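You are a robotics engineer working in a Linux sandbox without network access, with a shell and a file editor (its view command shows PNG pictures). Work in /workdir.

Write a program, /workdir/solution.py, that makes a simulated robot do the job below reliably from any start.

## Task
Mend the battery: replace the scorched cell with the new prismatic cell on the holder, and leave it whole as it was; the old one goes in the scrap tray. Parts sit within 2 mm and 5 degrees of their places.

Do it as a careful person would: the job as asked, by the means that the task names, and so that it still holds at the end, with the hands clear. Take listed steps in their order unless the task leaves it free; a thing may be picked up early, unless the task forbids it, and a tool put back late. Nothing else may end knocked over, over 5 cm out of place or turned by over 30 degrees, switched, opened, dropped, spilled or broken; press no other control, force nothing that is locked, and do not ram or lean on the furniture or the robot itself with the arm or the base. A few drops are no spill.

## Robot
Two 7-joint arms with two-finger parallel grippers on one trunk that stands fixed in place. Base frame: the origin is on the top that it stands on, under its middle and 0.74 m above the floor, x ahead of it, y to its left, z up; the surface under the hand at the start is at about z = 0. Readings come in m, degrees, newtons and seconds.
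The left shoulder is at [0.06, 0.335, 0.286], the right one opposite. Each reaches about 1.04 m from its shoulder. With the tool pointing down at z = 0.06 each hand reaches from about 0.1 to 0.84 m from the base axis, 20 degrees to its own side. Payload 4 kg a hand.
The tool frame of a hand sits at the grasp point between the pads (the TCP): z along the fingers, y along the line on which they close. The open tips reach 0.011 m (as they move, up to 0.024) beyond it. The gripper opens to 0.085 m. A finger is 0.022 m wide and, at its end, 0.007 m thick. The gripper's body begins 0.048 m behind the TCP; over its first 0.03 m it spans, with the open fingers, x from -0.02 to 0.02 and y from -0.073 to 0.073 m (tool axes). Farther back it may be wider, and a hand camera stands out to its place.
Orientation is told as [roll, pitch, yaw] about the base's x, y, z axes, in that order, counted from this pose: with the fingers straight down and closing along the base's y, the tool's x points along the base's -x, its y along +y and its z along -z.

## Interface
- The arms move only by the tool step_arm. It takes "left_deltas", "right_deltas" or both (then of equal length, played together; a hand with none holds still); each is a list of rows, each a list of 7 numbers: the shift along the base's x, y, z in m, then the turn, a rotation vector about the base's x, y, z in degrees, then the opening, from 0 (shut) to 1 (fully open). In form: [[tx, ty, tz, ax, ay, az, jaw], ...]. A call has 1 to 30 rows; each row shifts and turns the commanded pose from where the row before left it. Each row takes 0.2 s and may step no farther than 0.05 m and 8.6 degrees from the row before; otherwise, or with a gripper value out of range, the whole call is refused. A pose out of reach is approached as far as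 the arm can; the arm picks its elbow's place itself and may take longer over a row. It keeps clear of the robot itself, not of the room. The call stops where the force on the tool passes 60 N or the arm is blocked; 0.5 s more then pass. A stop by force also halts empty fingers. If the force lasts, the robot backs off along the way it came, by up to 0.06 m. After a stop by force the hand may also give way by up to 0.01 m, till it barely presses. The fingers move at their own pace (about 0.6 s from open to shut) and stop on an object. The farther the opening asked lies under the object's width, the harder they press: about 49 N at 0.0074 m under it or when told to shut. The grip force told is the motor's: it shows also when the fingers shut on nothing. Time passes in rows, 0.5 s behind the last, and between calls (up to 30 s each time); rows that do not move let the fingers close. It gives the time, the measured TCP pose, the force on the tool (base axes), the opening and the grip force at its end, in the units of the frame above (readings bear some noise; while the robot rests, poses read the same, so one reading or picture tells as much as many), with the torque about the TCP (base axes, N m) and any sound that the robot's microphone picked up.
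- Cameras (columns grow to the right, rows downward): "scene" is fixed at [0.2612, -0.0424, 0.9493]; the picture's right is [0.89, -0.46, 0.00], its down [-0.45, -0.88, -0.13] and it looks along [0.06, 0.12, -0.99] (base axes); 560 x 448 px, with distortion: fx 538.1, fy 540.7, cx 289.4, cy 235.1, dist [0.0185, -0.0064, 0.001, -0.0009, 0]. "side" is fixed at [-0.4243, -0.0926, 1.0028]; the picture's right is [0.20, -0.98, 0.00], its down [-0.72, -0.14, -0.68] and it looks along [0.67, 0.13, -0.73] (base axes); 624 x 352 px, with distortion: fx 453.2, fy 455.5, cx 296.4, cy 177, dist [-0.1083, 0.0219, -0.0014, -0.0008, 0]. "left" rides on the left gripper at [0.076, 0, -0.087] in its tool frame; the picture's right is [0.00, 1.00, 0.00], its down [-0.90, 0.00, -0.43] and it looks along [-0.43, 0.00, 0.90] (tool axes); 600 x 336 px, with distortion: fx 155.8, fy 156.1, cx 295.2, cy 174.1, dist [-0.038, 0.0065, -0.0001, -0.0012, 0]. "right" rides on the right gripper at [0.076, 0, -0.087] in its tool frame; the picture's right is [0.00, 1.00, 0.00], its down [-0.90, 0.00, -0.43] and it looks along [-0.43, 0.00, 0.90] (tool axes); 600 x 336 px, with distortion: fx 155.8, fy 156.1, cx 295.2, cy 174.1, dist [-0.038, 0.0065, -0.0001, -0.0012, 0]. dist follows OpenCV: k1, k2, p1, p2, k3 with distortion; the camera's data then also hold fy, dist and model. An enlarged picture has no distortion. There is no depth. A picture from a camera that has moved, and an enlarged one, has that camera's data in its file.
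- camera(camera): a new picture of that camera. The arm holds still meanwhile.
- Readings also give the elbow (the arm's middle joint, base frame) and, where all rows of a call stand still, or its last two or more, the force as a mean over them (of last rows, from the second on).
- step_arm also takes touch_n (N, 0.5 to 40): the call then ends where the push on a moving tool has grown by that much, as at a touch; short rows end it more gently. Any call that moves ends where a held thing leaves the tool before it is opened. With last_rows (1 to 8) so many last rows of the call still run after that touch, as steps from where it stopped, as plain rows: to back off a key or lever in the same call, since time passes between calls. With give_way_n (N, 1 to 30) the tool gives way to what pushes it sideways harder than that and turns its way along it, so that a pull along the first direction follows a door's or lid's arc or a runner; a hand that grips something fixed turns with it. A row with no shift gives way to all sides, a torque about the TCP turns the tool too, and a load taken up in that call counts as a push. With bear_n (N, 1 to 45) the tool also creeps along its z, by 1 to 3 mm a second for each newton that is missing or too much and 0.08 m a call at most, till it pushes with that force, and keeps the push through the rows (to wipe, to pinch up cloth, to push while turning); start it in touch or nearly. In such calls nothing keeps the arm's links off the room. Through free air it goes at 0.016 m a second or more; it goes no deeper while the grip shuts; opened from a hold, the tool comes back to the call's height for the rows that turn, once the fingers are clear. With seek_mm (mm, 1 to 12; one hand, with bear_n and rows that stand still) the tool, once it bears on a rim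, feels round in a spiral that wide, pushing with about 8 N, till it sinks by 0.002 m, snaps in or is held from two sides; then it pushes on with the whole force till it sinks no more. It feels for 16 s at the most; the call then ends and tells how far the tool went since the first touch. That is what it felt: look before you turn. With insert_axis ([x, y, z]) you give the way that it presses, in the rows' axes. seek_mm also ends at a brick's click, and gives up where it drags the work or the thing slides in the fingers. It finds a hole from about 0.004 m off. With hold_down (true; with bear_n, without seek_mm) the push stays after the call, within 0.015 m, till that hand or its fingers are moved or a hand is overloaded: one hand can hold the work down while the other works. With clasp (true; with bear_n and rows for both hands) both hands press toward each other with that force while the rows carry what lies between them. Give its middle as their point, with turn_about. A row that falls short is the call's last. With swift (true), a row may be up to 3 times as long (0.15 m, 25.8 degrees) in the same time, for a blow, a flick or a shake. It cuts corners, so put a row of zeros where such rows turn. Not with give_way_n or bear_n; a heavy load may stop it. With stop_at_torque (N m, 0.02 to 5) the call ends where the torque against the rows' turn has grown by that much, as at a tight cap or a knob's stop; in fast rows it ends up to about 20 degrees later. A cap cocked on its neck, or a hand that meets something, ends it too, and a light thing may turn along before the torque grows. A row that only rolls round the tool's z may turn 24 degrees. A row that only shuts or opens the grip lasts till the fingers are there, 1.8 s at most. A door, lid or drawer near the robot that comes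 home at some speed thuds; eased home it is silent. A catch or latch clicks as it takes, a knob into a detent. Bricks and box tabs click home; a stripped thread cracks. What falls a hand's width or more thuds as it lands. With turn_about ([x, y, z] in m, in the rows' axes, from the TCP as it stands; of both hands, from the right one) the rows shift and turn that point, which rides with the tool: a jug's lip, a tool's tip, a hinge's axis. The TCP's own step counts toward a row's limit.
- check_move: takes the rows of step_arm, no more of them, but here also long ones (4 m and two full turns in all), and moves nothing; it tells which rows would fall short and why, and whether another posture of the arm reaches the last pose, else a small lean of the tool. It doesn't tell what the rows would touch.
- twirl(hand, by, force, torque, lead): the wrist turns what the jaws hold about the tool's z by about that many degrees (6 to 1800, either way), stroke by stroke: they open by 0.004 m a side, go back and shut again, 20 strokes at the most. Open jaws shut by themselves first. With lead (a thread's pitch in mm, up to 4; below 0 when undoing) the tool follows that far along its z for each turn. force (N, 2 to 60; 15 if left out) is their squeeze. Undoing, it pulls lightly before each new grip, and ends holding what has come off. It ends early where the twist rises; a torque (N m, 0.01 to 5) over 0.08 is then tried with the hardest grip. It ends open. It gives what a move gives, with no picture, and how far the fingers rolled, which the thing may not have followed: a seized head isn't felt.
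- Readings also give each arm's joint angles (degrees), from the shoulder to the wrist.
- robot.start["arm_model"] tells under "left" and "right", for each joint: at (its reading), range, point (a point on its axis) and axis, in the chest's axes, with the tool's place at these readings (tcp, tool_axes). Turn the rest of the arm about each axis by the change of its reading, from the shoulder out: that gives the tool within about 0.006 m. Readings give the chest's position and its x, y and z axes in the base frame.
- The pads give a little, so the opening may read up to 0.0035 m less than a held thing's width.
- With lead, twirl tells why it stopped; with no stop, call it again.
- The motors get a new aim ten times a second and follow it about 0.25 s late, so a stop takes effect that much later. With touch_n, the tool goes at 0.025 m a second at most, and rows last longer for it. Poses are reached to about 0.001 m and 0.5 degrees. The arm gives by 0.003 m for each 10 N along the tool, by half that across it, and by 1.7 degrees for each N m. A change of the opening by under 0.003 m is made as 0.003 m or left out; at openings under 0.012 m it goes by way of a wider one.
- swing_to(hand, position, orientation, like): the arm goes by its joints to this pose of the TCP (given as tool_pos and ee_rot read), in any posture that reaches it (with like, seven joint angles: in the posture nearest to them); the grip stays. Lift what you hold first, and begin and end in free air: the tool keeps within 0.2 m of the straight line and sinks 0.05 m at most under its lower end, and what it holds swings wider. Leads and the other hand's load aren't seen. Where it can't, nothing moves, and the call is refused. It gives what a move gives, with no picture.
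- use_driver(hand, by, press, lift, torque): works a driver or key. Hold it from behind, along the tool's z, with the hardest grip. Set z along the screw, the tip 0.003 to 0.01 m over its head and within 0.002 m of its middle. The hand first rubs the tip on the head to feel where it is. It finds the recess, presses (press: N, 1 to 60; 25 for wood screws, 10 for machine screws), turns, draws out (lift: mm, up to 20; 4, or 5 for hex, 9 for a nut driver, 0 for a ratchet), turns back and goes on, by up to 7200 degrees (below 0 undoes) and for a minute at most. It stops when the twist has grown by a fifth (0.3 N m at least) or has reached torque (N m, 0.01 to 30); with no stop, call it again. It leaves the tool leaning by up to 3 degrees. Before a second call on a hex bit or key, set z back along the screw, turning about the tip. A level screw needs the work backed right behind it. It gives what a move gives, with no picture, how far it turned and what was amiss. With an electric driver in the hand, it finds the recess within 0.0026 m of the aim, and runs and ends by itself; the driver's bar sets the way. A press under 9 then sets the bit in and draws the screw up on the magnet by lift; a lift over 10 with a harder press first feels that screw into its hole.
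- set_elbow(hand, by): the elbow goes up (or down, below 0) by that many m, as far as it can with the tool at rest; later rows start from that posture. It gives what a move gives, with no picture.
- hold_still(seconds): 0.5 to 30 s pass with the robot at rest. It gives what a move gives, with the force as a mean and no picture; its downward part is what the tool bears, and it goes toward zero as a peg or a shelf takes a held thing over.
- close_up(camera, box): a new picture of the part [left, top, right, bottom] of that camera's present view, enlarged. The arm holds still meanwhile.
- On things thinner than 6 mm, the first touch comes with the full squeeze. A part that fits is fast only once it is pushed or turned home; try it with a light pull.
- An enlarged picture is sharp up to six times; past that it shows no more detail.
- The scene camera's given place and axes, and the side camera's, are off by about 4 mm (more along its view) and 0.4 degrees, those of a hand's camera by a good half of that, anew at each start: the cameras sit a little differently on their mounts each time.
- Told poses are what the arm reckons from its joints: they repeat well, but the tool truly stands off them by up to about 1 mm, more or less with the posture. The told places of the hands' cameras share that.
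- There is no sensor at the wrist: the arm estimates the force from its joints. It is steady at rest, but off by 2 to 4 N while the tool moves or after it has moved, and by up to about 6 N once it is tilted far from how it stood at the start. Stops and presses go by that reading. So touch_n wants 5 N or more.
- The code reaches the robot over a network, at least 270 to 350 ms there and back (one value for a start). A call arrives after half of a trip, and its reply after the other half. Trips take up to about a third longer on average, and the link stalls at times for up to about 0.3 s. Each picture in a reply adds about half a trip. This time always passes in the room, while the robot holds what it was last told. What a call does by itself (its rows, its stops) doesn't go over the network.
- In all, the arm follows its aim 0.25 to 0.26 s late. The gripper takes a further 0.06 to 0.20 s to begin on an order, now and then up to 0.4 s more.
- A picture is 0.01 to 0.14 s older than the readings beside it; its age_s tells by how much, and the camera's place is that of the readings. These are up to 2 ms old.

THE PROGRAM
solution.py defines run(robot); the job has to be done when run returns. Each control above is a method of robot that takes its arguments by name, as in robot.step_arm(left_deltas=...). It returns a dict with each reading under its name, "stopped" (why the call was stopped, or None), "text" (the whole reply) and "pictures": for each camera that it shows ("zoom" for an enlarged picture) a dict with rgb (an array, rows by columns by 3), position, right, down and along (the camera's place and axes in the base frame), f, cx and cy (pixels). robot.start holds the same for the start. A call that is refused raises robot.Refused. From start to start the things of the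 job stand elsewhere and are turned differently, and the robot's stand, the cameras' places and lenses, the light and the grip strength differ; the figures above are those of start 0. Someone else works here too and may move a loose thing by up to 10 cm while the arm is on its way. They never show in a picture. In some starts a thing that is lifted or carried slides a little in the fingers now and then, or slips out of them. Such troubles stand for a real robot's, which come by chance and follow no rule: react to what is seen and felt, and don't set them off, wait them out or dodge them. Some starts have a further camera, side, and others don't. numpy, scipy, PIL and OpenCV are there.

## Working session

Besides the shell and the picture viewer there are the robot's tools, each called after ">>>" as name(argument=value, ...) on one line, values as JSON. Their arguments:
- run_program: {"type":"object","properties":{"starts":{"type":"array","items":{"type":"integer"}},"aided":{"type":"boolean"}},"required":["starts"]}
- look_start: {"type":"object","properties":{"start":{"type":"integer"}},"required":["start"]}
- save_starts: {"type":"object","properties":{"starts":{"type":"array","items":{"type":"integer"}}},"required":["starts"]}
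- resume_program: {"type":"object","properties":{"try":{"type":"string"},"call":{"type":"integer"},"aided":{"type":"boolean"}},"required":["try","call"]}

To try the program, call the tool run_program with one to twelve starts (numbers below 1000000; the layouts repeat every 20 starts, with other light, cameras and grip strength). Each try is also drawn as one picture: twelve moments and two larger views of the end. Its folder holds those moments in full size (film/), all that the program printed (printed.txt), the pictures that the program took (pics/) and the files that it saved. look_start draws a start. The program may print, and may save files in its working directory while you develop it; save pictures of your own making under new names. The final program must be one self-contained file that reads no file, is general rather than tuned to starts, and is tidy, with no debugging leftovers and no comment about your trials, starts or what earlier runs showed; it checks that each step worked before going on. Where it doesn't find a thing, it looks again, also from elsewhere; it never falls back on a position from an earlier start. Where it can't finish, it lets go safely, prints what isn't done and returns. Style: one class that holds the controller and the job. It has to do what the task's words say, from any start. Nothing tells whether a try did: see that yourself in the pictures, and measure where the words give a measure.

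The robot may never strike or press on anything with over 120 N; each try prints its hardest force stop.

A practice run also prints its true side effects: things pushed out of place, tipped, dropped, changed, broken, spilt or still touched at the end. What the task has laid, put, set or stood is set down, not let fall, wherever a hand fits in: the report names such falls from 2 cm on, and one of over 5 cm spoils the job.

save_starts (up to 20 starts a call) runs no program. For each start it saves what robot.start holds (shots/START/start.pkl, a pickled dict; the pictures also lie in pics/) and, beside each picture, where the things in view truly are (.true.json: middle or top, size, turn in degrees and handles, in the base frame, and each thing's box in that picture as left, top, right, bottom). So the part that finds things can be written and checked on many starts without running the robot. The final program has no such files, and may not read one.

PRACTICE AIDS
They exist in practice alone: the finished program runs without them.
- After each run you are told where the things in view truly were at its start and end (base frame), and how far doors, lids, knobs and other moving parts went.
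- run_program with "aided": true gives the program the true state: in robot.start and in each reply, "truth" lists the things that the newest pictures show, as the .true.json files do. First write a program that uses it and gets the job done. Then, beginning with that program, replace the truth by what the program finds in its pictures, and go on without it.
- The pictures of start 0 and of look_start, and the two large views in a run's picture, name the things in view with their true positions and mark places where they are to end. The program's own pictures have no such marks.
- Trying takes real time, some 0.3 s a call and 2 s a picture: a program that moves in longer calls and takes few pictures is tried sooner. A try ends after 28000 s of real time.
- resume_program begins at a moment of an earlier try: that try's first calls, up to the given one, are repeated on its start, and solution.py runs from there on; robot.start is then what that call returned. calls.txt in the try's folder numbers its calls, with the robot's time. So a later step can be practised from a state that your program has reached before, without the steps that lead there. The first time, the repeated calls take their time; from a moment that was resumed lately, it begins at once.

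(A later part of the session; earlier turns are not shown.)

```bash
cd /workdir && wc -l src/*.py && cat src/a_head.py
```

```text
  616 src/a_head.py
  357 src/b_core.py
  205 src/c_look.py
  513 src/c_work.py
   71 src/x_log.py
 1762 total
"""Mend the battery: swap its scorched cell for the new one and close it again.

One hand holds the case while the other pulls off the lid and the contact bridge and draws the
scorched cell.  Things are found by matching box models to the pictures, and every grasp and every
fit is lined up with a close view from the working hand.  Lengths are in metres, angles in degrees
and poses are 4 x 4 matrices; the part models are written in millimetres.
"""
import collections
import itertools

import cv2
import numpy as np
from scipy import ndimage
from scipy.sparse.csgraph import dijkstra
from scipy.spatial.distance import cdist
from scipy.spatial.transform import Rotation

HANDS = ("right", "left")
SIDES = {"right": -1, "left": 1}
OTHER = {"left": "right", "right": "left"}
FULL_OPENING = 0.085
GREY, GREEN, WHITE, DARK, BLUE, RED, ORANGE = range(7)
DOWN = np.diag([-1.0, 1.0, -1.0, 1.0])
JOINT_WEIGHTS = np.array([1, 1.2, 0.8, 1, 0.6, 0.7, 0.35])
SURVEY_HEIGHT, SURVEY_FLOOR = 0.35, 0.28
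SURVEY_STANDS = (((0.46, 0.2, 180), (0.24, 0.04, 135), (0.33, 0.38, 0)),
                 ((0.5, 0.04, 180), (0.18, 0.1, 45), (0.4, 0.3, 90)))
TRAVEL_GAP, WORK_GAP = 0.02, 0.003
ATTEMPTS = 9
LEAST_SHARE = 0.35
LEAST_SCORE = {"battery": 0.2, "lid": 0.2, "bridge": 0.1, "new cell": -0.04, "old cell": -0.04, "tray": 0.15, "holder": 0.05}


# ---------------------------------------------------------------------------------- geometry
def pose(place=(0, 0, 0), yaw=0.0, pitch=0.0, roll=0.0):
    matrix = np.eye(4)
    matrix[:3, :3] = Rotation.from_euler("xyz", [roll, pitch, yaw], degrees=True).as_matrix()
    matrix[:3, 3] = place
    return matrix


def inverse(matrix):
    return np.linalg.inv(matrix)


def carry(matrix, points):
    """Points of a frame (or of a stack of frames) in the frame above it."""
    return np.asarray(points) @ np.swapaxes(matrix[..., :3, :3], -1, -2) + matrix[..., None, :3, 3]


def shifted(matrix, shift):
    result = matrix.copy()
    result[:3, 3] += shift
    return result


def raised(matrix, height):
    return shifted(matrix, (0, 0, height))


def yaw_of(matrix):
    return np.degrees(np.arctan2(matrix[1, 0], matrix[0, 0]))


def tilt_of(matrix):
    return np.degrees(np.arccos(np.clip(matrix[2, 2], -1, 1)))


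def turn_between(first, second):
    return Rotation.from_matrix(second[:3, :3] @ first[:3, :3].T).as_rotvec(degrees=True)


def is_level(matrix):
    """Whether a pose lies square on one of its faces."""
    return np.abs(matrix[2, :3]).max() > 0.9995


def apart(first, second):
    """Distance and angle between two poses."""
    return np.linalg.norm(second[:3, 3] - first[:3, 3]), np.linalg.norm(turn_between(first, second))


def backed(tool, distance):
    """A tool pose drawn back along its fingers."""
    return shifted(tool, -distance * tool[:3, 2])


def line_through(poses, stride=0.02, turn=8.0):
    """The given poses with others filled in between them."""
    result = [poses[0]]
    for first, second in zip(poses, poses[1:]):
        distance, angle = apart(first, second)
        count = int(max(distance / stride, angle / turn)) + 1
        for share in np.arange(1, count + 1) / count:
            step = shifted(first, share * (second[:3, 3] - first[:3, 3]))
            rotation = Rotation.from_rotvec(share * turn_between(first, second), degrees=True)
            step[:3, :3] = rotation.as_matrix() @ first[:3, :3]
            result.append(step)
    return np.array(result)


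def grid(*axes):
    return np.stack(np.meshgrid(*axes, indexing="ij"), -1).reshape(-1, len(axes))


def box_corners(box):
    return grid(*np.transpose(box))


def box_distance(box, points):
    excess = np.abs(points - box.mean(0)) - (box[1] - box[0]) / 2
    return np.linalg.norm(np.maximum(excess, 0), axis=-1) + np.minimum(excess.max(-1), 0)


def box_hides(box, points, eye):
    """Whether the box lies on the line from each point to the eye."""
    sight = eye - points + 1e-12
    first, second = (box[0] - points) / sight, (box[1] - points) / sight
    enter, leave = np.minimum(first, second).max(-1), np.maximum(first, second).min(-1)
    return (enter < leave) & (leave > 0)


def beads(first, second, count):
    shares = np.linspace(0, 1, count)[:, None]
    return np.asarray(first)[..., None, :] * (1 - shares) + np.asarray(second)[..., None, :] * shares


# ------------------------------------------------------------------------------- part models
def block(middle, size, colour, marks=(), corner=0.0, outlined=True):
    """A coloured box.  Marks are (middle, size, colour[, "round"]) and lie flat on its faces."""
    middle, half = np.array(middle, float), np.array(size) / 2

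    def colour_at(points):
        result = np.full(len(points), colour)
        for place, extent, paint, *is_round in marks:
            offset = np.abs(points - place) / (np.array(extent) / 2 + 0.01)
            result[(np.linalg.norm(offset, axis=1) if is_round else offset.max(1)) <= 1] = paint
        return result

    def spread(centre, reach, pitch):
        counts = np.maximum(1, np.round(2 * reach / pitch)).astype(int)
        return centre + grid(*[(np.arange(n) + 0.5) * 2 / n - 1 for n in counts]) * reach

    def rim(centre, reach, normal, trim):
        for axis, side in itertools.product(np.flatnonzero(normal == 0), (-1, 1)):
            outward = side * np.eye(3)[axis]
            along = np.abs(np.cross(normal, outward))
            points = spread(centre + outward * reach, along * np.maximum(reach - trim - 1, 0), 2.0)
            yield points, np.tile(outward, (len(points), 1)), trim * along[2] / 1000

    spots, edges = [], []
    for normal in np.vstack([np.eye(3), -np.eye(3)]):
        flat = 1 - np.abs(normal)
        face = middle + normal * half
        points = spread(face, flat * half, max(5.0, max(size) / 18))
        spots += [(*p, *normal, c) for p, c in zip(points, colour_at(points))]
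        for points, outward, radius in rim(face, half, normal, corner) if outlined else ():
            for p, o, inner, outer in zip(points, outward, colour_at(points - outward),
                                          colour_at(points - normal)):
                edges.append((*p, *normal, *o, inner, outer, True, radius))
        for place, extent, _, *is_round in marks:
            if abs((place - face) @ normal) > 0.01 or np.dot(extent, normal):
                continue
            borders = rim(np.array(place, float), np.array(extent) / 2, normal, 0)
            if is_round:
                angles = np.arange(12) * np.pi / 6
                outward = np.c_[np.cos(angles), np.sin(angles)] @ np.eye(3)[flat > 0]
                borders = [(place + outward * extent / 2, outward, 0)]
            for points, outward, _ in borders:
                for p, o, inner, outer in zip(points, outward, colour_at(points - 0.4 * outward),
                                              colour_at(points + 0.4 * outward)):
                    if inner != outer and np.all(np.abs(p + 0.4 * o - middle) <= half + 0.01):
                        edges.append((*p, *normal, *o, inner, outer, False, 0))
    spots, edges = np.array(spots), np.array(edges).reshape(-1, 13)
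    spots[:, :3] /= 1000
    edges[:, :3] /= 1000
    return {"boxes": np.array([[middle - half, middle + half]]) / 1000, "spots": spots, "edges": edges}


def joined(*pieces):
    """One model from several, each given alone or as (model, pose); poses turn by half turns only.

    A model has boxes (low and high corner), spots (point, normal, colour) and edges (point, normal
    of the face, way out of the face or mark, inner colour, outer colour, whether it is a box's edge,
    radius of its rounding).
    """
    boxes, spots, edges = [], [], []
    for piece in pieces:
        model, where = piece if isinstance(piece, tuple) else (piece, np.eye(4))
        boxes.append(np.sort(carry(where, model["boxes"]), axis=1))
        for rows, collected, vectors in ((model["spots"], spots, (3,)), (model["edges"], edges, (3, 6))):
            rows = rows.copy()
            rows[:, :3] = carry(where, rows[:, :3])
            for column in vectors:
                rows[:, column:column + 3] = rows[:, column:column + 3] @ where[:3, :3].T
            collected.append(rows)
    boxes = np.vstack(boxes)

    def exposed(rows):
        above = rows[:, :3] + 0.0005 * rows[:, 3:6]
        return rows[np.all([box_distance(box, above) > 0 for box in boxes], axis=0)]

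    return {"boxes": boxes, "spots": exposed(np.vstack(spots)), "edges": exposed(np.vstack(edges)),
            "bounds": np.array([boxes[:, 0].min(0), boxes[:, 1].max(0)])}


def cell_model(scorched):
    """The plus pole lies toward -y."""
    vent = [((0, 0, 81), (21, 21, 0), ORANGE, "round"), ((0, 0, 81), (13, 13, 0), DARK, "round")]
    faces = [((x, 0, 79), (0, 36, 58), DARK, "round") for x in (-12, 12)]
    if not scorched:
        vent = [((0, 0, 81), (9, 9, 0), WHITE, "round")]
        faces = [((x, 0, 54), (0, 34, 22), WHITE) for x in (-12, 12)]
    cap = [((0, 0, 80.2), (24, 52, 1.6), DARK)] + [((x, 0, 80.2), (0, 52, 1.6), DARK) for x in (-12, 12)]
    marks = [*faces, *cap, *vent, ((0, -15, 81), (18, 15, 0), RED), ((0, 15, 81), (18, 15, 0), DARK),
             ((0, -26, 73), (14, 0, 10), RED), ((0, 26, 73), (14, 0, 10), DARK)]
    studs = [block((0, y, 84.5), (8, 8, 7), WHITE, outlined=False) for y in (-15, 15)]
    return joined(block((0, 0, 40.5), (24, 52, 81), BLUE, marks, corner=2.5), *studs)


CASE = joined(block((0, 0, 24), (124, 60, 48), DARK, corner=3),
              block((-58, 0, 55), (3, 48, 14), RED, outlined=False),
              block((58, 0, 55), (3, 48, 14), GREY, outlined=False))
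LID = joined(block((0, 0, 31), (124, 60, 62), WHITE, corner=3,
                   marks=[((s * x, 0, 62), (2, 34, 0), DARK) for s in (-1, 1) for x in (38, 43, 48, 53)]),
             block((0, 0, 69.5), (56, 14, 15), WHITE, outlined=False))
BRIDGE = joined(block((0, 0, 3), (108, 50, 6), ORANGE, corner=3,
                      marks=[((-42, -15, 6), (20, 16.5, 0), RED), ((42, -15, 6), (20, 16.5, 0), DARK)]),
                block((0, 0, 13), (66, 12, 14), ORANGE, outlined=False))
MODELS = {"lid": LID, "bridge": BRIDGE, "new cell": cell_model(False), "old cell": cell_model(True),
          "tray": joined(block((0, 0, 15), (150, 120, 30), RED, corner=6)),
          "holder": joined(block((0, 0, 11), (70, 86, 22), WHITE, [((0, 0, 22), (26, 54, 0), DARK)], 5))}
MODELS["tray"]["solids"] = np.array([[(-75, y, 0), (75, y + 4, 30)] for y in (-60, 56)]
                                    + [[(x, -60, 0), (x + 4, 60, 30)] for x in (-75, 71)]) / 1000
MAIN_COLOUR = {"battery": WHITE, "lid": WHITE, "bridge": ORANGE, "new cell": BLUE, "old cell": BLUE,
               "tray": RED, "holder": WHITE}
LID_SEAT, BRIDGE_SEAT = pose((0, 0, 0.048)), pose((0, 0, 0.085))
POCKETS = [pose((x, 0, 0.004), 180 * (i % 2)) for i, x in enumerate((-0.042, -0.014, 0.014, 0.042))]
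FLIP = pose(yaw=180)
WORK_GRIPS = {"lid": (0.087, 0.014, 0.036), "bridge": (0.031, 0.012, 0.036),
              "new cell": (0.07, 0.052, 0.074), "old cell": (0.07, 0.052, 0.074)}
HOLD_LEANS = ((46, 180), (38, 180), (62, 0), (53, 0))
BENCH_MIDDLE = (0.36, 0)
HOLD_ROOM = np.array([(-0.2, -0.075, 0), (0.2, 0.075, 0.2)])
LIFTS = {"lid": 0.085, "bridge": 0.05, "new cell": 0.115, "old cell": 0.115}


def rests(name):
    """The poses in which a part can lie on a level top, the upright one first."""
    turns = [pose()]
    if name in WORK_GRIPS:
        turns += [pose(pitch=90), pose(pitch=-90), pose(roll=90), pose(roll=-90), pose(roll=180)]
    if name in ("lid", "bridge"):
        turns += [pose(roll=145), pose(roll=-145)]
    result = []
    for turn in turns:
        corners = carry(turn, np.vstack([box_corners(box) for box in MODELS.get(name, CASE)["boxes"]]))
        middle = (corners.min(0) + corners.max(0)) / 2
        result.append(shifted(turn, (-middle[0], -middle[1], -corners[:, 2].min())))
    return result


# ------------------------------------------------------------------------ shape of the robot
def tip_reach(opening):
    """How far the fingertips stand beyond the TCP."""
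    return 0.024 - 0.057 + np.sqrt(0.057 ** 2 - (opening / 2 - 0.006) ** 2)


def hand_balls(opening):
    """Balls (x, y, z, radius) in the tool frame that cover a hand, its camera and its wrist."""
    half, tip = opening / 2, tip_reach(opening)
    finger = [(x, half + 0.004, tip - z, 0.005) for x in (-0.006, 0.006) for z in (0.005, 0.018, 0.032)]
    finger += [(0, half + 0.011, tip - 0.022, 0.01), (0, half + 0.016, tip - 0.048, 0.015),
               (0, 0.041 + 0.4 * half, -0.052, 0.015), (0, 0.055, -0.076, 0.017),
               (0, 0.01 + half / 2, -0.056, 0.019), (0, 0.02, -0.075, 0.026), (0.064, 0.028, -0.153, 0.02)]
    body = [(0, 0, z, 0.042) for z in (-0.11, -0.14, -0.175, -0.21, -0.25)]
    body += [(-0.045, 0, -0.097, 0.019), (-0.045, 0, -0.112, 0.019), (0.081, 0, -0.101, 0.022),
             (0.052, 0, -0.117, 0.012), (0.064, 0, -0.153, 0.02), (0, 0, -0.3, 0.05)]
    return np.vstack([finger, np.array(finger) * (1, -1, 1, 1), body])


MAST_BOXES = np.array([[(-0.05, -0.045, 0), (0.052, 0.045, 0.085)], [(-0.105, -0.03, 0.06), (0.068, 0.03, 0.135)],
                       [(-0.3, -0.16, 0.8), (-0.05, 0.16, 1.0)]])
MAST_BALLS = np.c_[beads((-0.008, 0, 0.14), (-0.185, 0, 0.8), 26), np.full(26, 0.023)]
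ARM_BALL_COUNT = len(hand_balls(0)) + 19
NO_BALLS = np.zeros((0, 4))
HAND_EYE = (0.076, 0, -0.087)
MAP_ORIGIN, MAP_SHAPE, MAP_PITCH, MAP_TALLEST = np.array([-0.4, -0.9, 0.005]), (140, 175, 90), 0.01, 28
MAP_PLACES = (MAP_ORIGIN[:2] + MAP_PITCH * grid(*map(np.arange, MAP_SHAPE[:2]))).reshape(*MAP_SHAPE[:2], 2)


def fingertips(tool, opening):
    """The corners at the ends of the fingers."""
    return carry(tool, grid([-0.011, 0.011], [-opening / 2 - 0.007, opening / 2 + 0.007], [tip_reach(opening)]))


def arm_model(start, hand):
    """An arm's joints as twists in the base frame, with the tool's pose at the told joint angles."""
    told = start["arm_model"][hand]
    chest, tool = pose(start["chest position"]), pose(told["tcp"])
    chest[:3, :3], tool[:3, :3] = np.transpose(start["chest axes"]), np.transpose(told["tool_axes"])
    points, axes = carry(chest, told["point"]), told["axis"] @ chest[:3, :3].T
    axes /= np.linalg.norm(axes, axis=1, keepdims=True)
    twists = np.zeros((7, 4, 4))
    twists[:, :3, :3], twists[:, :3, 3] = np.cross(np.eye(3), axes[:, None]), np.cross(points, axes)
    tool = chest @ tool
    tool[:3, :3] = Rotation.from_matrix(tool[:3, :3]).as_matrix()
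    foot = np.c_[beads(points[0] * (1, 1, 0), points[1], 9), [0.049] * 7 + [0.058, 0.062]]
    return {"at": np.array(told["at"]), "range": np.array(told["range"]), "twists": twists, "tool": tool,
            "points": points, "axes": axes, "foot": foot}


def forward(arm, joints):
    """Tool poses, joint points and joint axes for rows of joint angles."""
< truncated lines 322-350 >
...3)
        usable &= reached & (np.abs(joints - last).max(1) < 16)
        postures.append(joints)
    return np.stack(postures, 1), usable


def some_postures(arm, count, swivel):
    """Elbow-up postures all round the shoulder, with the tool about straight down."""
    low, high = np.array([(-170, -15, -swivel, 60, -swivel / 3, 0, -170), (170, 50, swivel, 130, swivel / 3, 0, 170)])
    joints = np.random.default_rng(0).uniform(low, high, (count, 7))
    joints[:, 5] = np.clip(180 - joints[:, 1] - joints[:, 3], 25, 105)
    return joints


def arm_balls(arm, joints, tool_balls):
    """For each posture the balls on an arm: first those of the tool, then forearm and upper arm."""
    tools, points, axes = forward(arm, joints)
    shoulder, elbow, wrist = points[:, 1], points[:, 3], points[:, 5]
    centres = [carry(tools, tool_balls[:, :3]), beads(wrist - 0.022 * axes[:, 5], wrist + 0.022 * axes[:, 5], 2),
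               beads(wrist, elbow, 9)[:, 1:-1], beads(elbow - 0.025 * axes[:, 3], elbow + 0.025 * axes[:, 3], 2),
               beads(elbow, shoulder, 10)[:, 1:-1]]
    radii = np.r_[tool_balls[:, 3], [0.043] * 2, [0.05] * 7, [0.052] * 2, [0.06] * 8]
    return np.dstack([np.concatenate(centres, 1), np.broadcast_to(radii, (len(joints), len(radii)))])


def ball_gaps(balls, others):
    """The gap from each ball to the nearest of the others."""
    gaps = cdist(balls[..., :3].reshape(-1, 3), others[:, :3]) - others[:, 3]
    return gaps.min(1).reshape(balls.shape[:-1]) - balls[..., 3]


def load_balls(model):
    """Balls that cover the outside of a part, in its own frame."""
    low, high = model["bounds"][0] + 0.008, model["bounds"][1] - 0.008
    centres = grid(*[np.linspace(a, b, int((b - a) / 0.028) + 2) for a, b in zip(low, high)])
    centres = centres[np.min([box_distance(box, centres) for box in model["boxes"]], axis=0) < 0.006]
    return np.c_[centres, np.full(len(centres), 0.012)]


# ----------------------------------------------------------------------------------- pictures
def colour_labels(rgb):
    hue, saturation, value = cv2.split(cv2.cvtColor(rgb.astype(np.float32), cv2.COLOR_RGB2HSV))
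    greenish = (hue > 115) & (hue < 178) & (saturation > 0.24)
    mat = np.percentile(value[greenish], 70) if greenish.mean() > 0.03 else 135.0
    labels = np.full(hue.shape, GREY, np.uint8)
    labels[value < 0.62 * mat] = DARK
    labels[(saturation < 0.24) & (value > 0.85 * mat)] = WHITE
    labels[greenish & (value > 0.47 * mat)] = GREEN
    labels[(hue > 192) & (hue < 240) & (saturation > 0.45) & (value > 0.3 * mat)] = BLUE
    labels[((hue > 335) | (hue < 11)) & (saturation > 0.5) & (value > 0.4 * mat)] = RED
    labels[(hue >= 11) & (hue < 50) & (saturation > 0.48) & (value > 0.62 * mat)] = ORANGE
    return labels


def project(view, points):
    """Pixels and depths of points; what lies beside or behind the lens goes far off the picture."""
    local = (points - view["eye"]) @ view["axes"].T
    depth = local[..., 2]
    x, y = (local[..., axis] / np.maximum(depth, 1e-4) for axis in (0, 1))
    square = x * x + y * y
    k1, k2, p1, p2 = view["dist"][:4]
    gain = np.where(square < 9, 1 + k1 * square + k2 * square ** 2, 10)
    x, y = (x * gain + 2 * p1 * x * y + p2 * (square + 2 * x * x),
            y * gain + 2 * p2 * x * y + p1 * (square + 2 * y * y))
    return np.clip(np.stack([x, y], -1) * view["focal"] + view["centre"], -1e4, 1e4), depth


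def labels_at(view, points):
    """The colour seen at each point, or -1 where it is off the picture or behind the robot."""
    pixels, depth = project(view, points)
    column, row = (np.rint(pixels[..., axis]).astype(np.int32) for axis in (0, 1))
    height, width = view["labels"].shape
    seen = (column >= 0) & (column < width) & (row >= 0) & (row < height) & (depth > 0)
    column, row = column * seen, row * seen
    return np.where(seen & (view["cover"][row, column] > depth), view["labels"][row, column].astype(np.int8), -1)


def outline_in(view, points):
    return cv2.convexHull(np.rint(project(view, points)[0]).astype(np.int32))


def match_scores(model, colour, poses, views, count):
    """How well the model's colours, and the bare mat round it, fit the pictures at each pose."""
    rng = np.random.default_rng(0)
    spots = model["spots"][rng.permutation(len(model["spots"]))[:count]]
    low, high = model["bounds"]
    halo = rng.uniform(low - 0.03, high + 0.03, (20 * count, 3))
    gap = box_distance(model["bounds"], halo)
    halo = halo[(gap > 0.004) & (gap < 0.016)][:count // 2]
    total, weight = np.zeros(len(poses)), np.zeros(len(poses))
    for view in views:
        eye = carry(inverse(poses), view["eye"][None])
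        sight = eye - spots[:, :3]
        facing = np.maximum((sight * spots[:, 3:6]).sum(-1) / np.linalg.norm(sight, axis=-1), 0)
        seen = labels_at(view, carry(poses, spots[:, :3]))
        inner = np.where(seen == spots[:, 6], 1, np.where(seen == GREEN, -1, -0.2 * (seen >= 0)))
        inner = (inner * facing).sum(1) / facing.sum(1)
        shown = ((seen >= 0) * facing).sum(1) / facing.sum(1)
        around = labels_at(view, carry(poses, halo))
        clear = (around >= 0) & ~box_hides(model["bounds"], halo, eye)
        outer = (clear * ((around == colour) + 0.25 * (around != GREEN))).sum(1) / (clear.sum(1) + 1)
        total += inner - shown * outer
        weight += shown
    return total / (weight + 0.3)


def search(model, colour, rests, views, places):
    """The best matches (score, pose) of a model that lies in one of its rests on one of the places."""
    guesses = []
    for rest in rests:
        points = places + (0, 0, carry(rest, model["bounds"]).mean(0)[2])
        own = [(labels_at(view, points) == colour) for view in views]
        bare = [(labels_at(view, points) == GREEN) for view in views]
        for place in places[(np.sum(own, 0) > 0) & (np.sum(own, 0) > 2 * np.sum(bare, 0))]:
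            guesses.append((place, rest))
    if not guesses:
        return []
    turns = np.array([pose(yaw=yaw) for yaw in range(0, 360, 20)])
    poses = np.array([turns @ rest for _, rest in guesses])
    poses[:, :, :3, 3] += np.array([place for place, _ in guesses])[:, None]
    poses = poses.reshape(-1, 4, 4)
    scores = np.concatenate([match_scores(model, colour, poses[i:i + 2000], views, 70)
                             for i in range(0, len(poses), 2000)])
    chosen = []
    for candidate in poses[np.argsort(-scores)[:300]]:
        gaps = [apart(candidate, other) for other in chosen]
        if len(chosen) < 8 and all(distance > 0.03 or angle > 45 for distance, angle in gaps):
            chosen.append(candidate)
    return sorted((polish(model, colour, guess, views) for guess in chosen), key=lambda match: -match[0])


def polish(model, colour, guess, views):
    """Slide and turn a pose on the bench till it matches best."""
    for reach in (0.008, 0.004, 0.004, 0.002):
        middle = carry(guess, model["bounds"]).mean(0) * (1, 1, 0)
        moves = [pose(middle + (x * reach, y * reach, 0), 1000 * reach * turn) @ pose(-middle)
                 for x, y, turn in itertools.product((0, -1, 1), repeat=3)]
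        poses = np.array(moves) @ guess
        scores = match_scores(model, colour, poses, views, 400)
        guess = poses[scores.argmax()]
    return scores.max(), guess


def tumble(model, colour, guess, views):
    """Move and tip a pose freely till it matches best, for a thing that leans on another."""
    rng, middle = np.random.default_rng(0), pose(model["bounds"].mean(0))
    for reach in (0.008, 0.008, 0.006, 0.004, 0.003, 0.002, 0.001):
        changes = np.vstack([np.zeros(6), rng.normal(0, reach, (250, 6))])
        poses = guess @ middle @ np.array([pose(each[:3], *1500 * each[3:]) for each in changes]) @ inverse(middle)
        scores = match_scores(model, colour, poses, views, 300)
        guess = poses[scores.argmax()]
    return scores.max(), guess


def find_edges(model, where, view, reach, outline_only):
    """For each edge point in sight: the point, its pixel direction across the edge, the pixel at
    which the picture shows the edge (NaN if it doesn't) and the pixels per metre across it."""
    edges = model["edges"]
    eye = carry(inverse(where), view["eye"][None])[0]
    sight = eye - edges[:, :3]
    sight /= np.linalg.norm(sight, axis=1, keepdims=True)
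    boxed = edges[:, 11] > 0
    next_face = (sight * edges[:, 6:9]).sum(1)
    keep = ((sight * edges[:, 3:6]).sum(1) > 0.15) & (boxed | (not outline_only))
    keep &= ~(boxed & (next_face > 0) & ((edges[:, 9] == edges[:, 10]) | (next_face < 0.1)))
    for box in model["boxes"]:
        keep &= ~box_hides(box, edges[:, :3] + 0.0003 * edges[:, 3:6], eye)
    edges, sight = edges[keep], sight[keep]
    corner = edges[:, 3:6] + edges[:, 6:9]
    grazed = np.cross(sight, (0, 0, 1))
    grazed *= np.sign((grazed * corner).sum(1, keepdims=True)) / np.linalg.norm(grazed, axis=1, keepdims=True)
    edges[:, :3] += edges[:, 12:] * (grazed - corner)
    edges = edges[labels_at(view, carry(where, edges[:, :3])) >= 0]
    pixel, along, out = (project(view, carry(where, edges[:, :3] + 1e-4 * way))[0] for way in
                         (0, np.cross(edges[:, 3:6], edges[:, 6:9]), edges[:, 6:9]))
    across = (along - pixel)[:, ::-1] * (1, -1)
    across /= np.linalg.norm(across, axis=1, keepdims=True)
    across *= np.sign(((out - pixel) * across).sum(1, keepdims=True))
    scale = view["focal"][0] / project(view, carry(where, edges[:, :3]))[1]
    if not len(edges):
        return edges[:, :3], across, pixel, scale
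    steps = np.arange(-1, 1.001, 0.5 / (span := np.ceil(reach * scale.max()) + 4)) * span
    x, y = np.moveaxis(pixel[:, None] + steps[:, None] * across[:, None], -1, 0).astype(np.float32)
    profile = cv2.remap(view["smooth"], x, y, cv2.INTER_LINEAR, borderMode=cv2.BORDER_REPLICATE)
    labels = cv2.remap(view["labels"], x, y, cv2.INTER_NEAREST, borderMode=cv2.BORDER_REPLICATE)
    slope = np.linalg.norm(np.roll(profile, -1, 1) - np.roll(profile, 1, 1), axis=-1)
    before, after = np.roll(slope, 1, 1), np.roll(slope, -1, 1)
    inner, outer = np.roll(labels, 4, 1), np.roll(labels, -4, 1)
    fits = (inner == edges[:, 9:10]) & (outer != edges[:, 9:10]) & (slope >= before) & (slope > after) & (slope > 6)
    fits &= np.abs(steps) <= reach * scale[:, None] + 1
    best = (fits * np.sqrt(slope) * np.exp(-(steps / (reach * scale[:, None] + 1)) ** 2)).argmax(1)
    rows = np.arange(len(edges))
    a, b, c = before[rows, best], slope[rows, best], after[rows, best]
    offset = steps[best] + 0.25 * (a - c) / np.minimum(a - 2 * b + c, -1e-6)
    return edges[:, :3], across, pixel + np.where(fits[rows, best], offset, np.nan)[:, None] * across, scale


def fit_edges(model, guess, views, leeway, reach=0.005):
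    """Move a pose till the model's edges lie on those of the pictures.

    leeway tells how far the pose may be off, along and about its own x, y and z.  Gives the pose and
    the share of the edge points in sight that were found where they belong.
    """
    leeway = np.array(leeway, float)

    def moved(change):
        return guess @ pose(change[:3] * leeway[:3], *(change[3:] * leeway[3:])[::-1])

    def misses(change, found):
        return np.concatenate([((project(view, carry(moved(change), points))[0] - pixel) * across).sum(1) / scale
                               for view, (points, across, pixel, scale) in zip(views, found)])

    change = np.zeros(6)
    for turn, span in enumerate((reach, reach * 0.6, 0.002, 0.0015, 0.001, 0.001)):
        found = [find_edges(model, moved(change), view, span, turn < 2 and reach > 0.003) for view in views]
        for spread in (span, span / 2, span / 4):
            miss = misses(change, found)
            good = np.isfinite(miss)
            slopes = np.array([misses(change + 0.01 * axis, found) - miss for axis in np.eye(6)]).T[good] / 0.01
            weights = 1 / (1 + (miss[good] / spread) ** 2) ** 2 / span ** 2
            change -= np.linalg.solve(slopes.T @ (weights[:, None] * slopes) + np.eye(6),
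                                      slopes.T @ (weights * miss[good]) + change)
    miss = np.abs(misses(change, found))
    return moved(change), np.sum(miss < 0.0006) / max(len(miss), 40)


def eye_error(views, openings):
    """How far a hand's camera sits from its given place, from the grey sides of its finger pads.

    The views are given in the tool frame.  The long edges of the pads tell the error across the
    fingers, their ends the error along them.
    """
    def contrasts(errors, outward, back, gap):
        """The change of colour across points of the pads' sides, for each of the errors."""
        result = []
        for (view, opening), side in itertools.product(zip(views, openings), (-1, 1)):
            points = grid([0.011], opening / 2 + np.array(outward), tip_reach(opening) - np.array(back))
            shades = []
            for shift in (np.array(gap), -np.array(gap)):
                pixels = project(view, (points + shift) * (1, side, 1) - errors[:, None])[0].astype(np.float32)
                shades.append(cv2.remap(view["smooth"], pixels, None, cv2.INTER_LINEAR, None, cv2.BORDER_REPLICATE))
            result.append(np.log((shades[0] + 20) / (shades[1] + 20)))
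        return np.concatenate(result, 1)

    def strength(changes):
        return np.minimum(np.abs(changes).max(-1), 0.6).mean(1)

    error, along = np.zeros(3), np.linspace(0.013, 0.027, 8)
    for step, gap in ((0.0004, 0.0004), (0.00005, 0.0002)):
        errors = error + step * grid(np.arange(-30, 31), np.arange(-25, 26), [0])
        inner = np.minimum(contrasts(errors, [0.0016], along, (0, gap, 0)), 0.9).mean((1, 2))
        error = errors[(2 * inner + strength(contrasts(errors, [0.0068], along, (0, gap, 0)))).argmax()]
    errors = error + grid([0], [0], np.arange(-0.014, 0.014, 0.0001))
    tips = strength(contrasts(errors, [0.0008, 0.0025, 0.004, 0.0055], [0.004], (0, 0, 0.0004)))
    return errors[tips.argmax()]


def carve(views):
    """Heights in map cells of all that stands on the mat, and the cells that were never seen through."""
    cells = MAP_ORIGIN + MAP_PITCH * grid(*map(np.arange, (*MAP_SHAPE[:2], MAP_TALLEST)))
    solid = np.ones(len(cells), bool)
    for view in views:
        mat = cv2.erode((view["labels"] == GREEN).astype(np.uint8), np.ones((3, 3)))
        solid[solid] = labels_at(dict(view, labels=mat), cells[solid]) != 1
    solid = solid.reshape(*MAP_SHAPE[:2], -1)
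    return np.cumprod(solid, axis=2).sum(2), solid


def bench_of(heights):
    """The map cells inside the outline of the mat."""
    patches = ndimage.label(ndimage.binary_opening(heights == 0, iterations=2))[0]
    mat = patches == np.bincount(patches[patches > 0], minlength=1).argmax()
    outline = cv2.convexHull(np.argwhere(mat)[:, ::-1].astype(np.int32))
    return cv2.fillConvexPoly(np.zeros(heights.shape, np.uint8), outline, 1) > 0
```

```bash
cd /workdir && cat src/b_core.py
```

```text
# ------------------------------------------------------------------------- controller and job
class Setback(Exception):
    """A step did not go as it should."""


Way = collections.namedtuple("Way", "cost hand poses postures opening near")
Grip = collections.namedtuple("Grip", "tool width opening cost")


def cheapest(ways):
    return min((way for way in ways if way), key=lambda way: way.cost, default=None)


class BatteryMender:
    def __init__(self, robot):
        self.robot = robot
        self.state = dict(robot.start)
        self.lenses = robot.start["pictures"]
        self.arms = {hand: arm_model(robot.start, hand) for hand in HANDS}
        self.waypoints = {hand: self.make_waypoints(self.arms[hand]) for hand in HANDS}
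        self.eyes = {hand: (np.array(HAND_EYE), self.lens_axes(self.lenses[hand]) @ self.tool(hand)[:3, :3])
                     for hand in HANDS}
        self.jaw = dict.fromkeys(HANDS, 1.0)
        self.load = dict.fromkeys(HANDS)
        self.holder = None
        self.hold_exit = None
        self.setbacks = 0
        self.chance = np.random.default_rng(0)
        self.sounds = []
        self.nudge = np.zeros(3)
        self.last_seen = {}
        self.fallen = set()
        self.cell_is_tight = False
        self.things = {}
        self.fitted = {"lid", "bridge"}
        self.pocket = None
        self.models = {}
        self.seats = {"lid": LID_SEAT, "bridge": BRIDGE_SEAT}
        self.room = None
        self.bench = None
        self.elbow_room = None

    # ---- readings
    def tool(self, hand):
        return pose(self.state[hand + "_tool_pos"], *self.state[hand + "_ee_rot"][::-1]) @ DOWN

    def joints(self, hand):
        return np.array([self.state[hand + "_joint angles"]], float)

    def opening(self, hand):
        return self.state[hand + "_opening"]

    def upward_force(self, hand):
        return self.state[hand + "_force"][2]

    def heard(self, sound):
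        return any(sound in line for line in self.sounds)

    def call(self, control, **arguments):
        try:
            self.state.update(getattr(self.robot, control)(**arguments))
        except self.robot.Refused as refusal:
            raise Setback(f"{control} was refused: {refusal}") from refusal
        self.sounds += [line for line in self.state["text"].splitlines() if line.startswith("heard")]
        return self.state["stopped"]

    # ---- what is in the way
    def model(self, name):
        """The model of a part, or of the battery with what is now fitted to it."""
        if name != "battery":
            return MODELS[name]
        key = (self.pocket, *sorted(self.fitted))
        if key not in self.models:
            cells = [(MODELS["new cell"], seat) for index, seat in enumerate(POCKETS)
                     if index != self.pocket and "lid" not in self.fitted]
            parts = [(MODELS[part], self.seats[part]) for part in self.fitted
                     if part == "lid" or "lid" not in self.fitted]
            self.models[key] = joined(CASE, *cells, *parts)
        return self.models[key]

    def balls(self, hand, joints=None, opening=None, load=None):
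        """The balls on an arm; left out, its posture, opening and load are the present ones."""
        if opening is None:
            opening, load = self.opening(hand), self.load[hand]
        tool_balls = hand_balls(opening)
        if load:
            extra = load_balls(self.model(load[0]))
            tool_balls = np.vstack([np.c_[carry(load[1], extra[:, :3]), extra[:, 3]], tool_balls])
        return arm_balls(self.arms[hand], self.joints(hand) if joints is None else joints, tool_balls)

    def clearance(self, hand, balls, other_arm, near=()):
        """For each posture and ball of an arm its gap to the room, the things and the robot.

        What is named in near may be all but touched by the hand, and met by its load.
        """
        centres, radii = balls[..., :3], balls[..., 3]
        leeway = np.where(np.arange(balls.shape[1])[::-1] < ARM_BALL_COUNT, 0.004, 1.0)
        gaps = np.minimum(centres[..., 2] + leeway * bool(near), self.room_distance(centres))
        for box in MAST_BOXES:
            gaps = np.minimum(gaps, box_distance(box, centres) - 0.004)
        for name, where in self.things.items():
            local, model = carry(inverse(where), centres), self.model(name)
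            distances = box_distance(model["bounds"], local)
            close = distances < radii + 0.03
            solids = model.get("solids", model["boxes"])
            distances[close] = np.min([box_distance(box, local[close]) for box in solids], axis=0)
            gaps = np.minimum(gaps, distances + leeway * (name in near))
        robot = np.vstack([MAST_BALLS, self.arms[OTHER[hand]]["foot"], other_arm])
        gaps = np.minimum(gaps - radii, ball_gaps(balls, robot) - 0.004)
        gaps[:, :-17] = np.minimum(gaps[:, :-17], ball_gaps(balls[:, :-17], self.arms[hand]["foot"]) - 0.004)
        return gaps

    def room_distance(self, points):
        if self.room is None:
            return np.maximum(points[..., 2] - SURVEY_FLOOR, 0.22 - points[..., 0])
        cells = np.moveaxis((points - MAP_ORIGIN) / MAP_PITCH, -1, 0)
        return ndimage.map_coordinates(self.room, cells, order=1, mode="nearest")

    def is_clear(self, hand, joints):
        """Whether a run of postures keeps well clear, or at least as clear as its ends are."""
        gaps = self.clearance(hand, self.balls(hand, joints), self.balls(OTHER[hand])[0]).min(1)
        steps = np.arange(len(gaps))
        wanted = np.minimum(TRAVEL_GAP, np.minimum(gaps[0] + 0.0005 * steps, gaps[-1] + 0.0005 * steps[::-1]))
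        return np.all(gaps > wanted - 0.002)

    # ---- planning
    @staticmethod
    def make_waypoints(arm):
        joints = some_postures(arm, 700, 55)
        tools = forward(arm, joints)[0]
        level = np.array([pose(tool[:3, 3], yaw_of(tool @ DOWN)) @ DOWN for tool in tools])
        joints, usable = solve(arm, joints, level, 8)
        return joints[usable & (tools[:, 2, 3] > 0.22) & (tools[:, 2, 3] < 0.52)]

    def ways(self, hand, poses, opening, near=(), load=None, other_arm=NO_BALLS):
        """The ways in which an arm can lead its tool through some poses, the likely best first."""
        arm, path = self.arms[hand], line_through(poses)
        spans = np.linalg.norm(carry(path, [(0, 0, -0.31)])[:, 0] - arm["points"][1], axis=1)
        if spans.min() < 0.24 or spans.max() > 0.73:
            return
        seeds = some_postures(arm, 600, 100)
        misses = np.linalg.norm((forward(arm, seeds)[0] - poses[0])[:, :3, [0, 3]] * (0.15, 1), axis=(1, 2))
        joints, usable = solve(arm, np.vstack([self.joints(hand), seeds[np.argsort(misses)[:40]]]), poses[0], 14)
        if not usable.any():
            return
        postures, usable = follow(arm, joints[usable], path)
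        postures = postures[usable]
        slack = np.minimum(postures - arm["range"][:, 0], arm["range"][:, 1] - postures).min((1, 2))
        elbows = forward(arm, postures[:, 0])[1][:, 3, 2]
        costs = (0.15 * np.linalg.norm((postures[:, 0] - self.joints(hand)) * JOINT_WEIGHTS, axis=1)
                 + 2 * np.maximum(20 - slack, 0) + 100 * np.maximum(0.6 - elbows, 0))
        tried, whim = [], 20 * min(self.setbacks, 3) * self.chance.random()
        for index in np.argsort(costs):
            if any(np.abs(postures[index, 0] - other).max() < 12 for other in tried):
                continue
            tried.append(postures[index, 0])
            gaps = self.clearance(hand, self.balls(hand, postures[index], opening, load), other_arm, near)
            if gaps[:, :-19].min() < WORK_GAP:
                return
            if gaps.min() > WORK_GAP:
                cost = costs[index] + whim + 3000 * max(0.012 - gaps.min(), 0)
                yield Way(cost, hand, poses, postures[index], opening, near)

    def plan(self, *arguments, **options):
        """The best of the first few ways through some poses, if there is any."""
        return cheapest(itertools.islice(self.ways(*arguments, **options), 3))

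    def route(self, hand, goal):
        """Postures by which an arm gets to a goal on straight lines in joint space, if there are any."""
        ends, arm = np.vstack([self.joints(hand), goal]), self.arms[hand]
        nearby = self.chance.normal(ends[:, None], 8 / JOINT_WEIGHTS, (2, 50, 7)).reshape(-1, 7)
        nearby = nearby[np.all((nearby > arm["range"][:, 0] + 5) & (nearby < arm["range"][:, 1] - 5), axis=1)]
        waypoints = np.vstack([self.waypoints[hand], nearby[(nearby[:, 3] > 22) & (np.abs(nearby[:, 5]) > 12)]])
        free = self.clearance(hand, self.balls(hand, waypoints), self.balls(OTHER[hand])[0]).min(1) > TRAVEL_GAP
        nodes = np.vstack([ends, waypoints[free]])
        lengths = cdist(nodes * JOINT_WEIGHTS, nodes * JOINT_WEIGHTS)
        costs, checked = lengths + 0.002 * lengths ** 2 + 25, set()
        for _ in range(900):
            before = dijkstra(costs, indices=1, return_predecessors=True)[1]
            if before[0] < 0:
                break
            chain = [0]
            while chain[-1] != 1:
                chain.append(before[chain[-1]])
            for leg in set(zip(chain, chain[1:])) - checked:
                if not self.is_clear(hand, beads(*nodes[list(leg)], int(lengths[leg] / 2) + 2)):
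                    costs[leg] = costs[leg[::-1]] = 0
                    break
                checked.add(leg)
            else:
                return nodes[chain]
        return None

    # ---- moving
    def rows(self, hand, rows, **options):
        """Send rows of shifts and turns; tells why they were stopped, if they were."""
        rows = [[*map(float, row), self.jaw[hand]] for row in rows]
        for first in range(0, len(rows), 30):
            stopped = self.call("step_arm", **{hand + "_deltas": rows[first:first + 30]}, **options)
            self.check_load(hand)
            if stopped:
                return stopped
        return None

    def move(self, hand, poses, stride=0.03, **options):
        """Lead the tool in straight lines through some poses."""
        path = line_through([self.tool(hand), *poses], stride, 7.0)
        steps = [[*(b[:3, 3] - a[:3, 3]), *turn_between(a, b)] for a, b in zip(path, path[1:])]
        stopped = self.rows(hand, steps + [np.zeros(6)] * ("touch_n" not in options), **options)
        if stopped and "touch_n" not in options:
            raise Setback(f"the {hand} arm was stopped: {stopped}")
        if not stopped and apart(self.tool(hand), poses[-1])[0] > 0.02:
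            raise Setback(f"the {hand} arm fell short")
        return stopped

    def settle_at(self, hand, target):
        """Move to a pose and take out what is left of the error."""
        for _ in range(3):
            self.move(hand, [target], 0.02)
            distance, angle = apart(self.tool(hand), target)
            if distance < 0.0004 and angle < 0.3:
                return

    def set_jaw(self, hand, opening):
        self.jaw[hand] = min(opening / FULL_OPENING, 1.0)
        self.call("step_arm", **{hand + "_deltas": [[0, 0, 0, 0, 0, 0, self.jaw[hand]]] * 2})

    def swing(self, hand, nodes):
        """Go by the joints, in hops short enough to stay on the checked route."""
        for first, second in zip(nodes, nodes[1:]):
            hops = beads(first, second, int(np.abs((second - first) * JOINT_WEIGHTS).max() / 30) + 2)[1:]
            for joints, tool in zip(hops, forward(self.arms[hand], hops)[0]):
                angles = Rotation.from_matrix((tool @ DOWN)[:3, :3]).as_euler("xyz", degrees=True)
                stopped = self.call("swing_to", hand=hand, position=tool[:3, 3].tolist(),
                                    orientation=angles.tolist(), like=joints.tolist())
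                self.check_load(hand)
                if stopped:
                    raise Setback(f"the {hand} arm was stopped: {stopped}")

    def make_way(self, hand, balls, gap=0.05):
        """Take an arm away from where the other one is going to be; tells whether it could."""
        balls, waypoints = balls.reshape(-1, 4), self.waypoints[hand]
        if hand == self.holder or ball_gaps(self.balls(hand), balls).min() > gap:
            return True
        own, tools = self.balls(hand, waypoints), forward(self.arms[hand], waypoints)[0]
        free = self.clearance(hand, own, self.balls(OTHER[hand])[0]).min(1) > TRAVEL_GAP
        room = ball_gaps(own[:, ::3], balls[::3]).min(1)
        costs = np.linalg.norm((waypoints - self.joints(hand)) * JOINT_WEIGHTS, axis=1) - 1500 * np.minimum(room, 0.2)
        costs += 2000 * (np.maximum(0.1 - tools[:, 0, 3], 0) + np.maximum(0.1 - SIDES[hand] * tools[:, 1, 3], 0))
        best = np.where(free, costs, np.inf).argmin()
        return self.travel(hand, tools[best], waypoints[best], lambda joints: np.abs(joints - waypoints[best]).max() < 25)

    def travel(self, hand, target, posture, will_do):
        """Bring the tool to a target, straight if that ends in a posture that will do; tells whether it could."""
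        now = self.tool(hand)
        for height in (max(now[2, 3], target[2, 3]), 0.22, 0.3, 0.38):
            corners = [raised(end, max(height - end[2, 3], 0)) for end in (now, target)] + [target]
            postures, usable = follow(self.arms[hand], self.joints(hand), line_through([now, *corners]))
            if usable[0] and will_do(postures[0, -1]) and self.is_clear(hand, postures[0]):
                self.move(hand, corners)
                if will_do(self.joints(hand)[0]):
                    return True
                break
        nodes = self.route(hand, posture)
        if nodes is not None:
            self.swing(hand, nodes)
            self.move(hand, [target])
        return nodes is not None

    def begin(self, way):
        """Bring the tool to the first pose of a way, in a posture that gets through the rest of it."""
        hand, path = way.hand, line_through(way.poses)
        passage = self.balls(hand, np.vstack([way.postures[::2], beads(self.joints(hand)[0], way.postures[0], 6)]))
        if not self.make_way(OTHER[hand], passage):
            self.make_way(hand, self.balls(OTHER[hand]), np.inf)
            self.make_way(OTHER[hand], passage)

        def will_do(joints):
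            run, usable = follow(self.arms[hand], joints[None], path)
            balls = self.balls(hand, run[0], way.opening, self.load[hand])
            gaps = self.clearance(hand, balls, self.balls(OTHER[hand])[0], way.near)
            return usable[0] and gaps.min() > WORK_GAP - 0.001

        if not self.travel(hand, way.poses[0], way.postures[0], will_do):
            self.make_way(OTHER[hand], passage, np.inf)
            if not self.travel(hand, way.poses[0], way.postures[0], will_do):
                raise Setback(f"the {hand} arm finds no free way")

    def check_load(self, hand):
        if self.load[hand] and "left the tool" in (self.state["stopped"] or ""):
            self.set_jaw(hand, 0)
        if self.load[hand] and self.opening(hand) < 0.004:
            (name, held), self.load[hand] = self.load[hand], None
            self.last_seen[name] = self.tool(hand) @ held
            self.fallen.add(name)
            raise Setback(f"the {name} slipped out of the {hand} hand")

    # ---- seeing
    @staticmethod
    def lens_axes(picture):
        return np.array([picture["right"], picture["down"], picture["along"]], float)

    def view(self, camera, picture, show_load=False):
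        """A picture with its camera's data, its colours and the depth at which the robot covers it."""
        eye, axes = np.array(picture["position"], float), self.lens_axes(picture)
        if camera in HANDS:
            tool = self.tool(camera)
            eye, axes = carry(tool, [self.eyes[camera][0]])[0], self.eyes[camera][1] @ tool[:3, :3].T
        smooth = cv2.GaussianBlur(picture["rgb"].astype(np.float32), (0, 0), 0.7)
        view = {"eye": eye, "axes": axes, "focal": np.array([picture["f"], picture.get("fy", picture["f"])]),
                "centre": np.array([picture["cx"], picture["cy"]]), "dist": picture.get("dist", np.zeros(5)),
                "smooth": smooth, "labels": colour_labels(smooth), "cover": np.full(smooth.shape[:2], 9, np.float32)}
        balls = [MAST_BALLS] + [self.arms[hand]["foot"] for hand in HANDS]
        balls = np.vstack(balls + [self.balls(hand, opening=self.opening(hand))[0] for hand in HANDS])
        pixels, depths = project(view, balls[:, :3])
        for index in np.argsort(-depths):
            if depths[index] > balls[index, 3] + 0.015 and np.abs(pixels[index]).max() < 3000:
                size = view["focal"][0] * balls[index, 3] / depths[index]
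                cv2.circle(view["cover"], np.rint(pixels[index]).astype(int).tolist(), int(size), depths[index], -1)
        for hand in HANDS:
            if self.load[hand] and not show_load:
                name, where = self.load[hand][0], self.tool(hand) @ self.load[hand][1]
                for box in MODELS[name]["boxes"]:
                    corners = carry(where, box_corners(box + [[-0.003], [0.003]]))
                    if project(view, corners)[1].min() > 0.01:
                        cv2.fillConvexPoly(view["cover"], outline_in(view, corners), project(view, corners)[1].min())
        return view

    def picture(self, camera):
        self.call("camera", camera=camera)
        return self.view(camera, self.state["pictures"][camera])

    def close_up(self, hand, points, show_load=False):
        """An enlarged view of some points from a hand's camera."""
        lens, (eye, axes) = self.lenses[hand], self.eyes[hand]
        wide = {"eye": eye, "axes": axes, "focal": lens["f"], "centre": (lens["cx"], lens["cy"]), "dist": np.zeros(5)}
        pixels = project(wide, carry(inverse(self.tool(hand)), points))[0]
        size = np.array(lens["rgb"].shape[1::-1])
        low, high = np.clip(pixels.min(0), 0, size), np.clip(pixels.max(0), 0, size)
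        half = size * min(max(*(high - low) / size, 0.2), 1) / 2
        middle = np.clip((low + high) / 2, half, size - half)
        self.call("close_up", camera=hand, box=np.r_[middle - half, middle + half].astype(int).tolist())
        return self.view(hand, self.state["pictures"]["zoom"], show_load)

    def calibrate(self, hand):
        """Find where a hand's camera truly sits, from its own fingers."""
        views, openings = [], []
        for opening in (0.5 * FULL_OPENING, FULL_OPENING):
            self.set_jaw(hand, opening)
            pads = grid([0.011], [-opening / 2 - 0.02, opening / 2 + 0.02], [-0.025, 0.04])
            view = self.close_up(hand, carry(self.tool(hand), pads))
            views.append(dict(view, eye=self.eyes[hand][0], axes=self.eyes[hand][1]))
            openings.append(self.opening(hand))
        self.eyes[hand] = self.eyes[hand][0] + eye_error(views, openings), self.eyes[hand][1]
```

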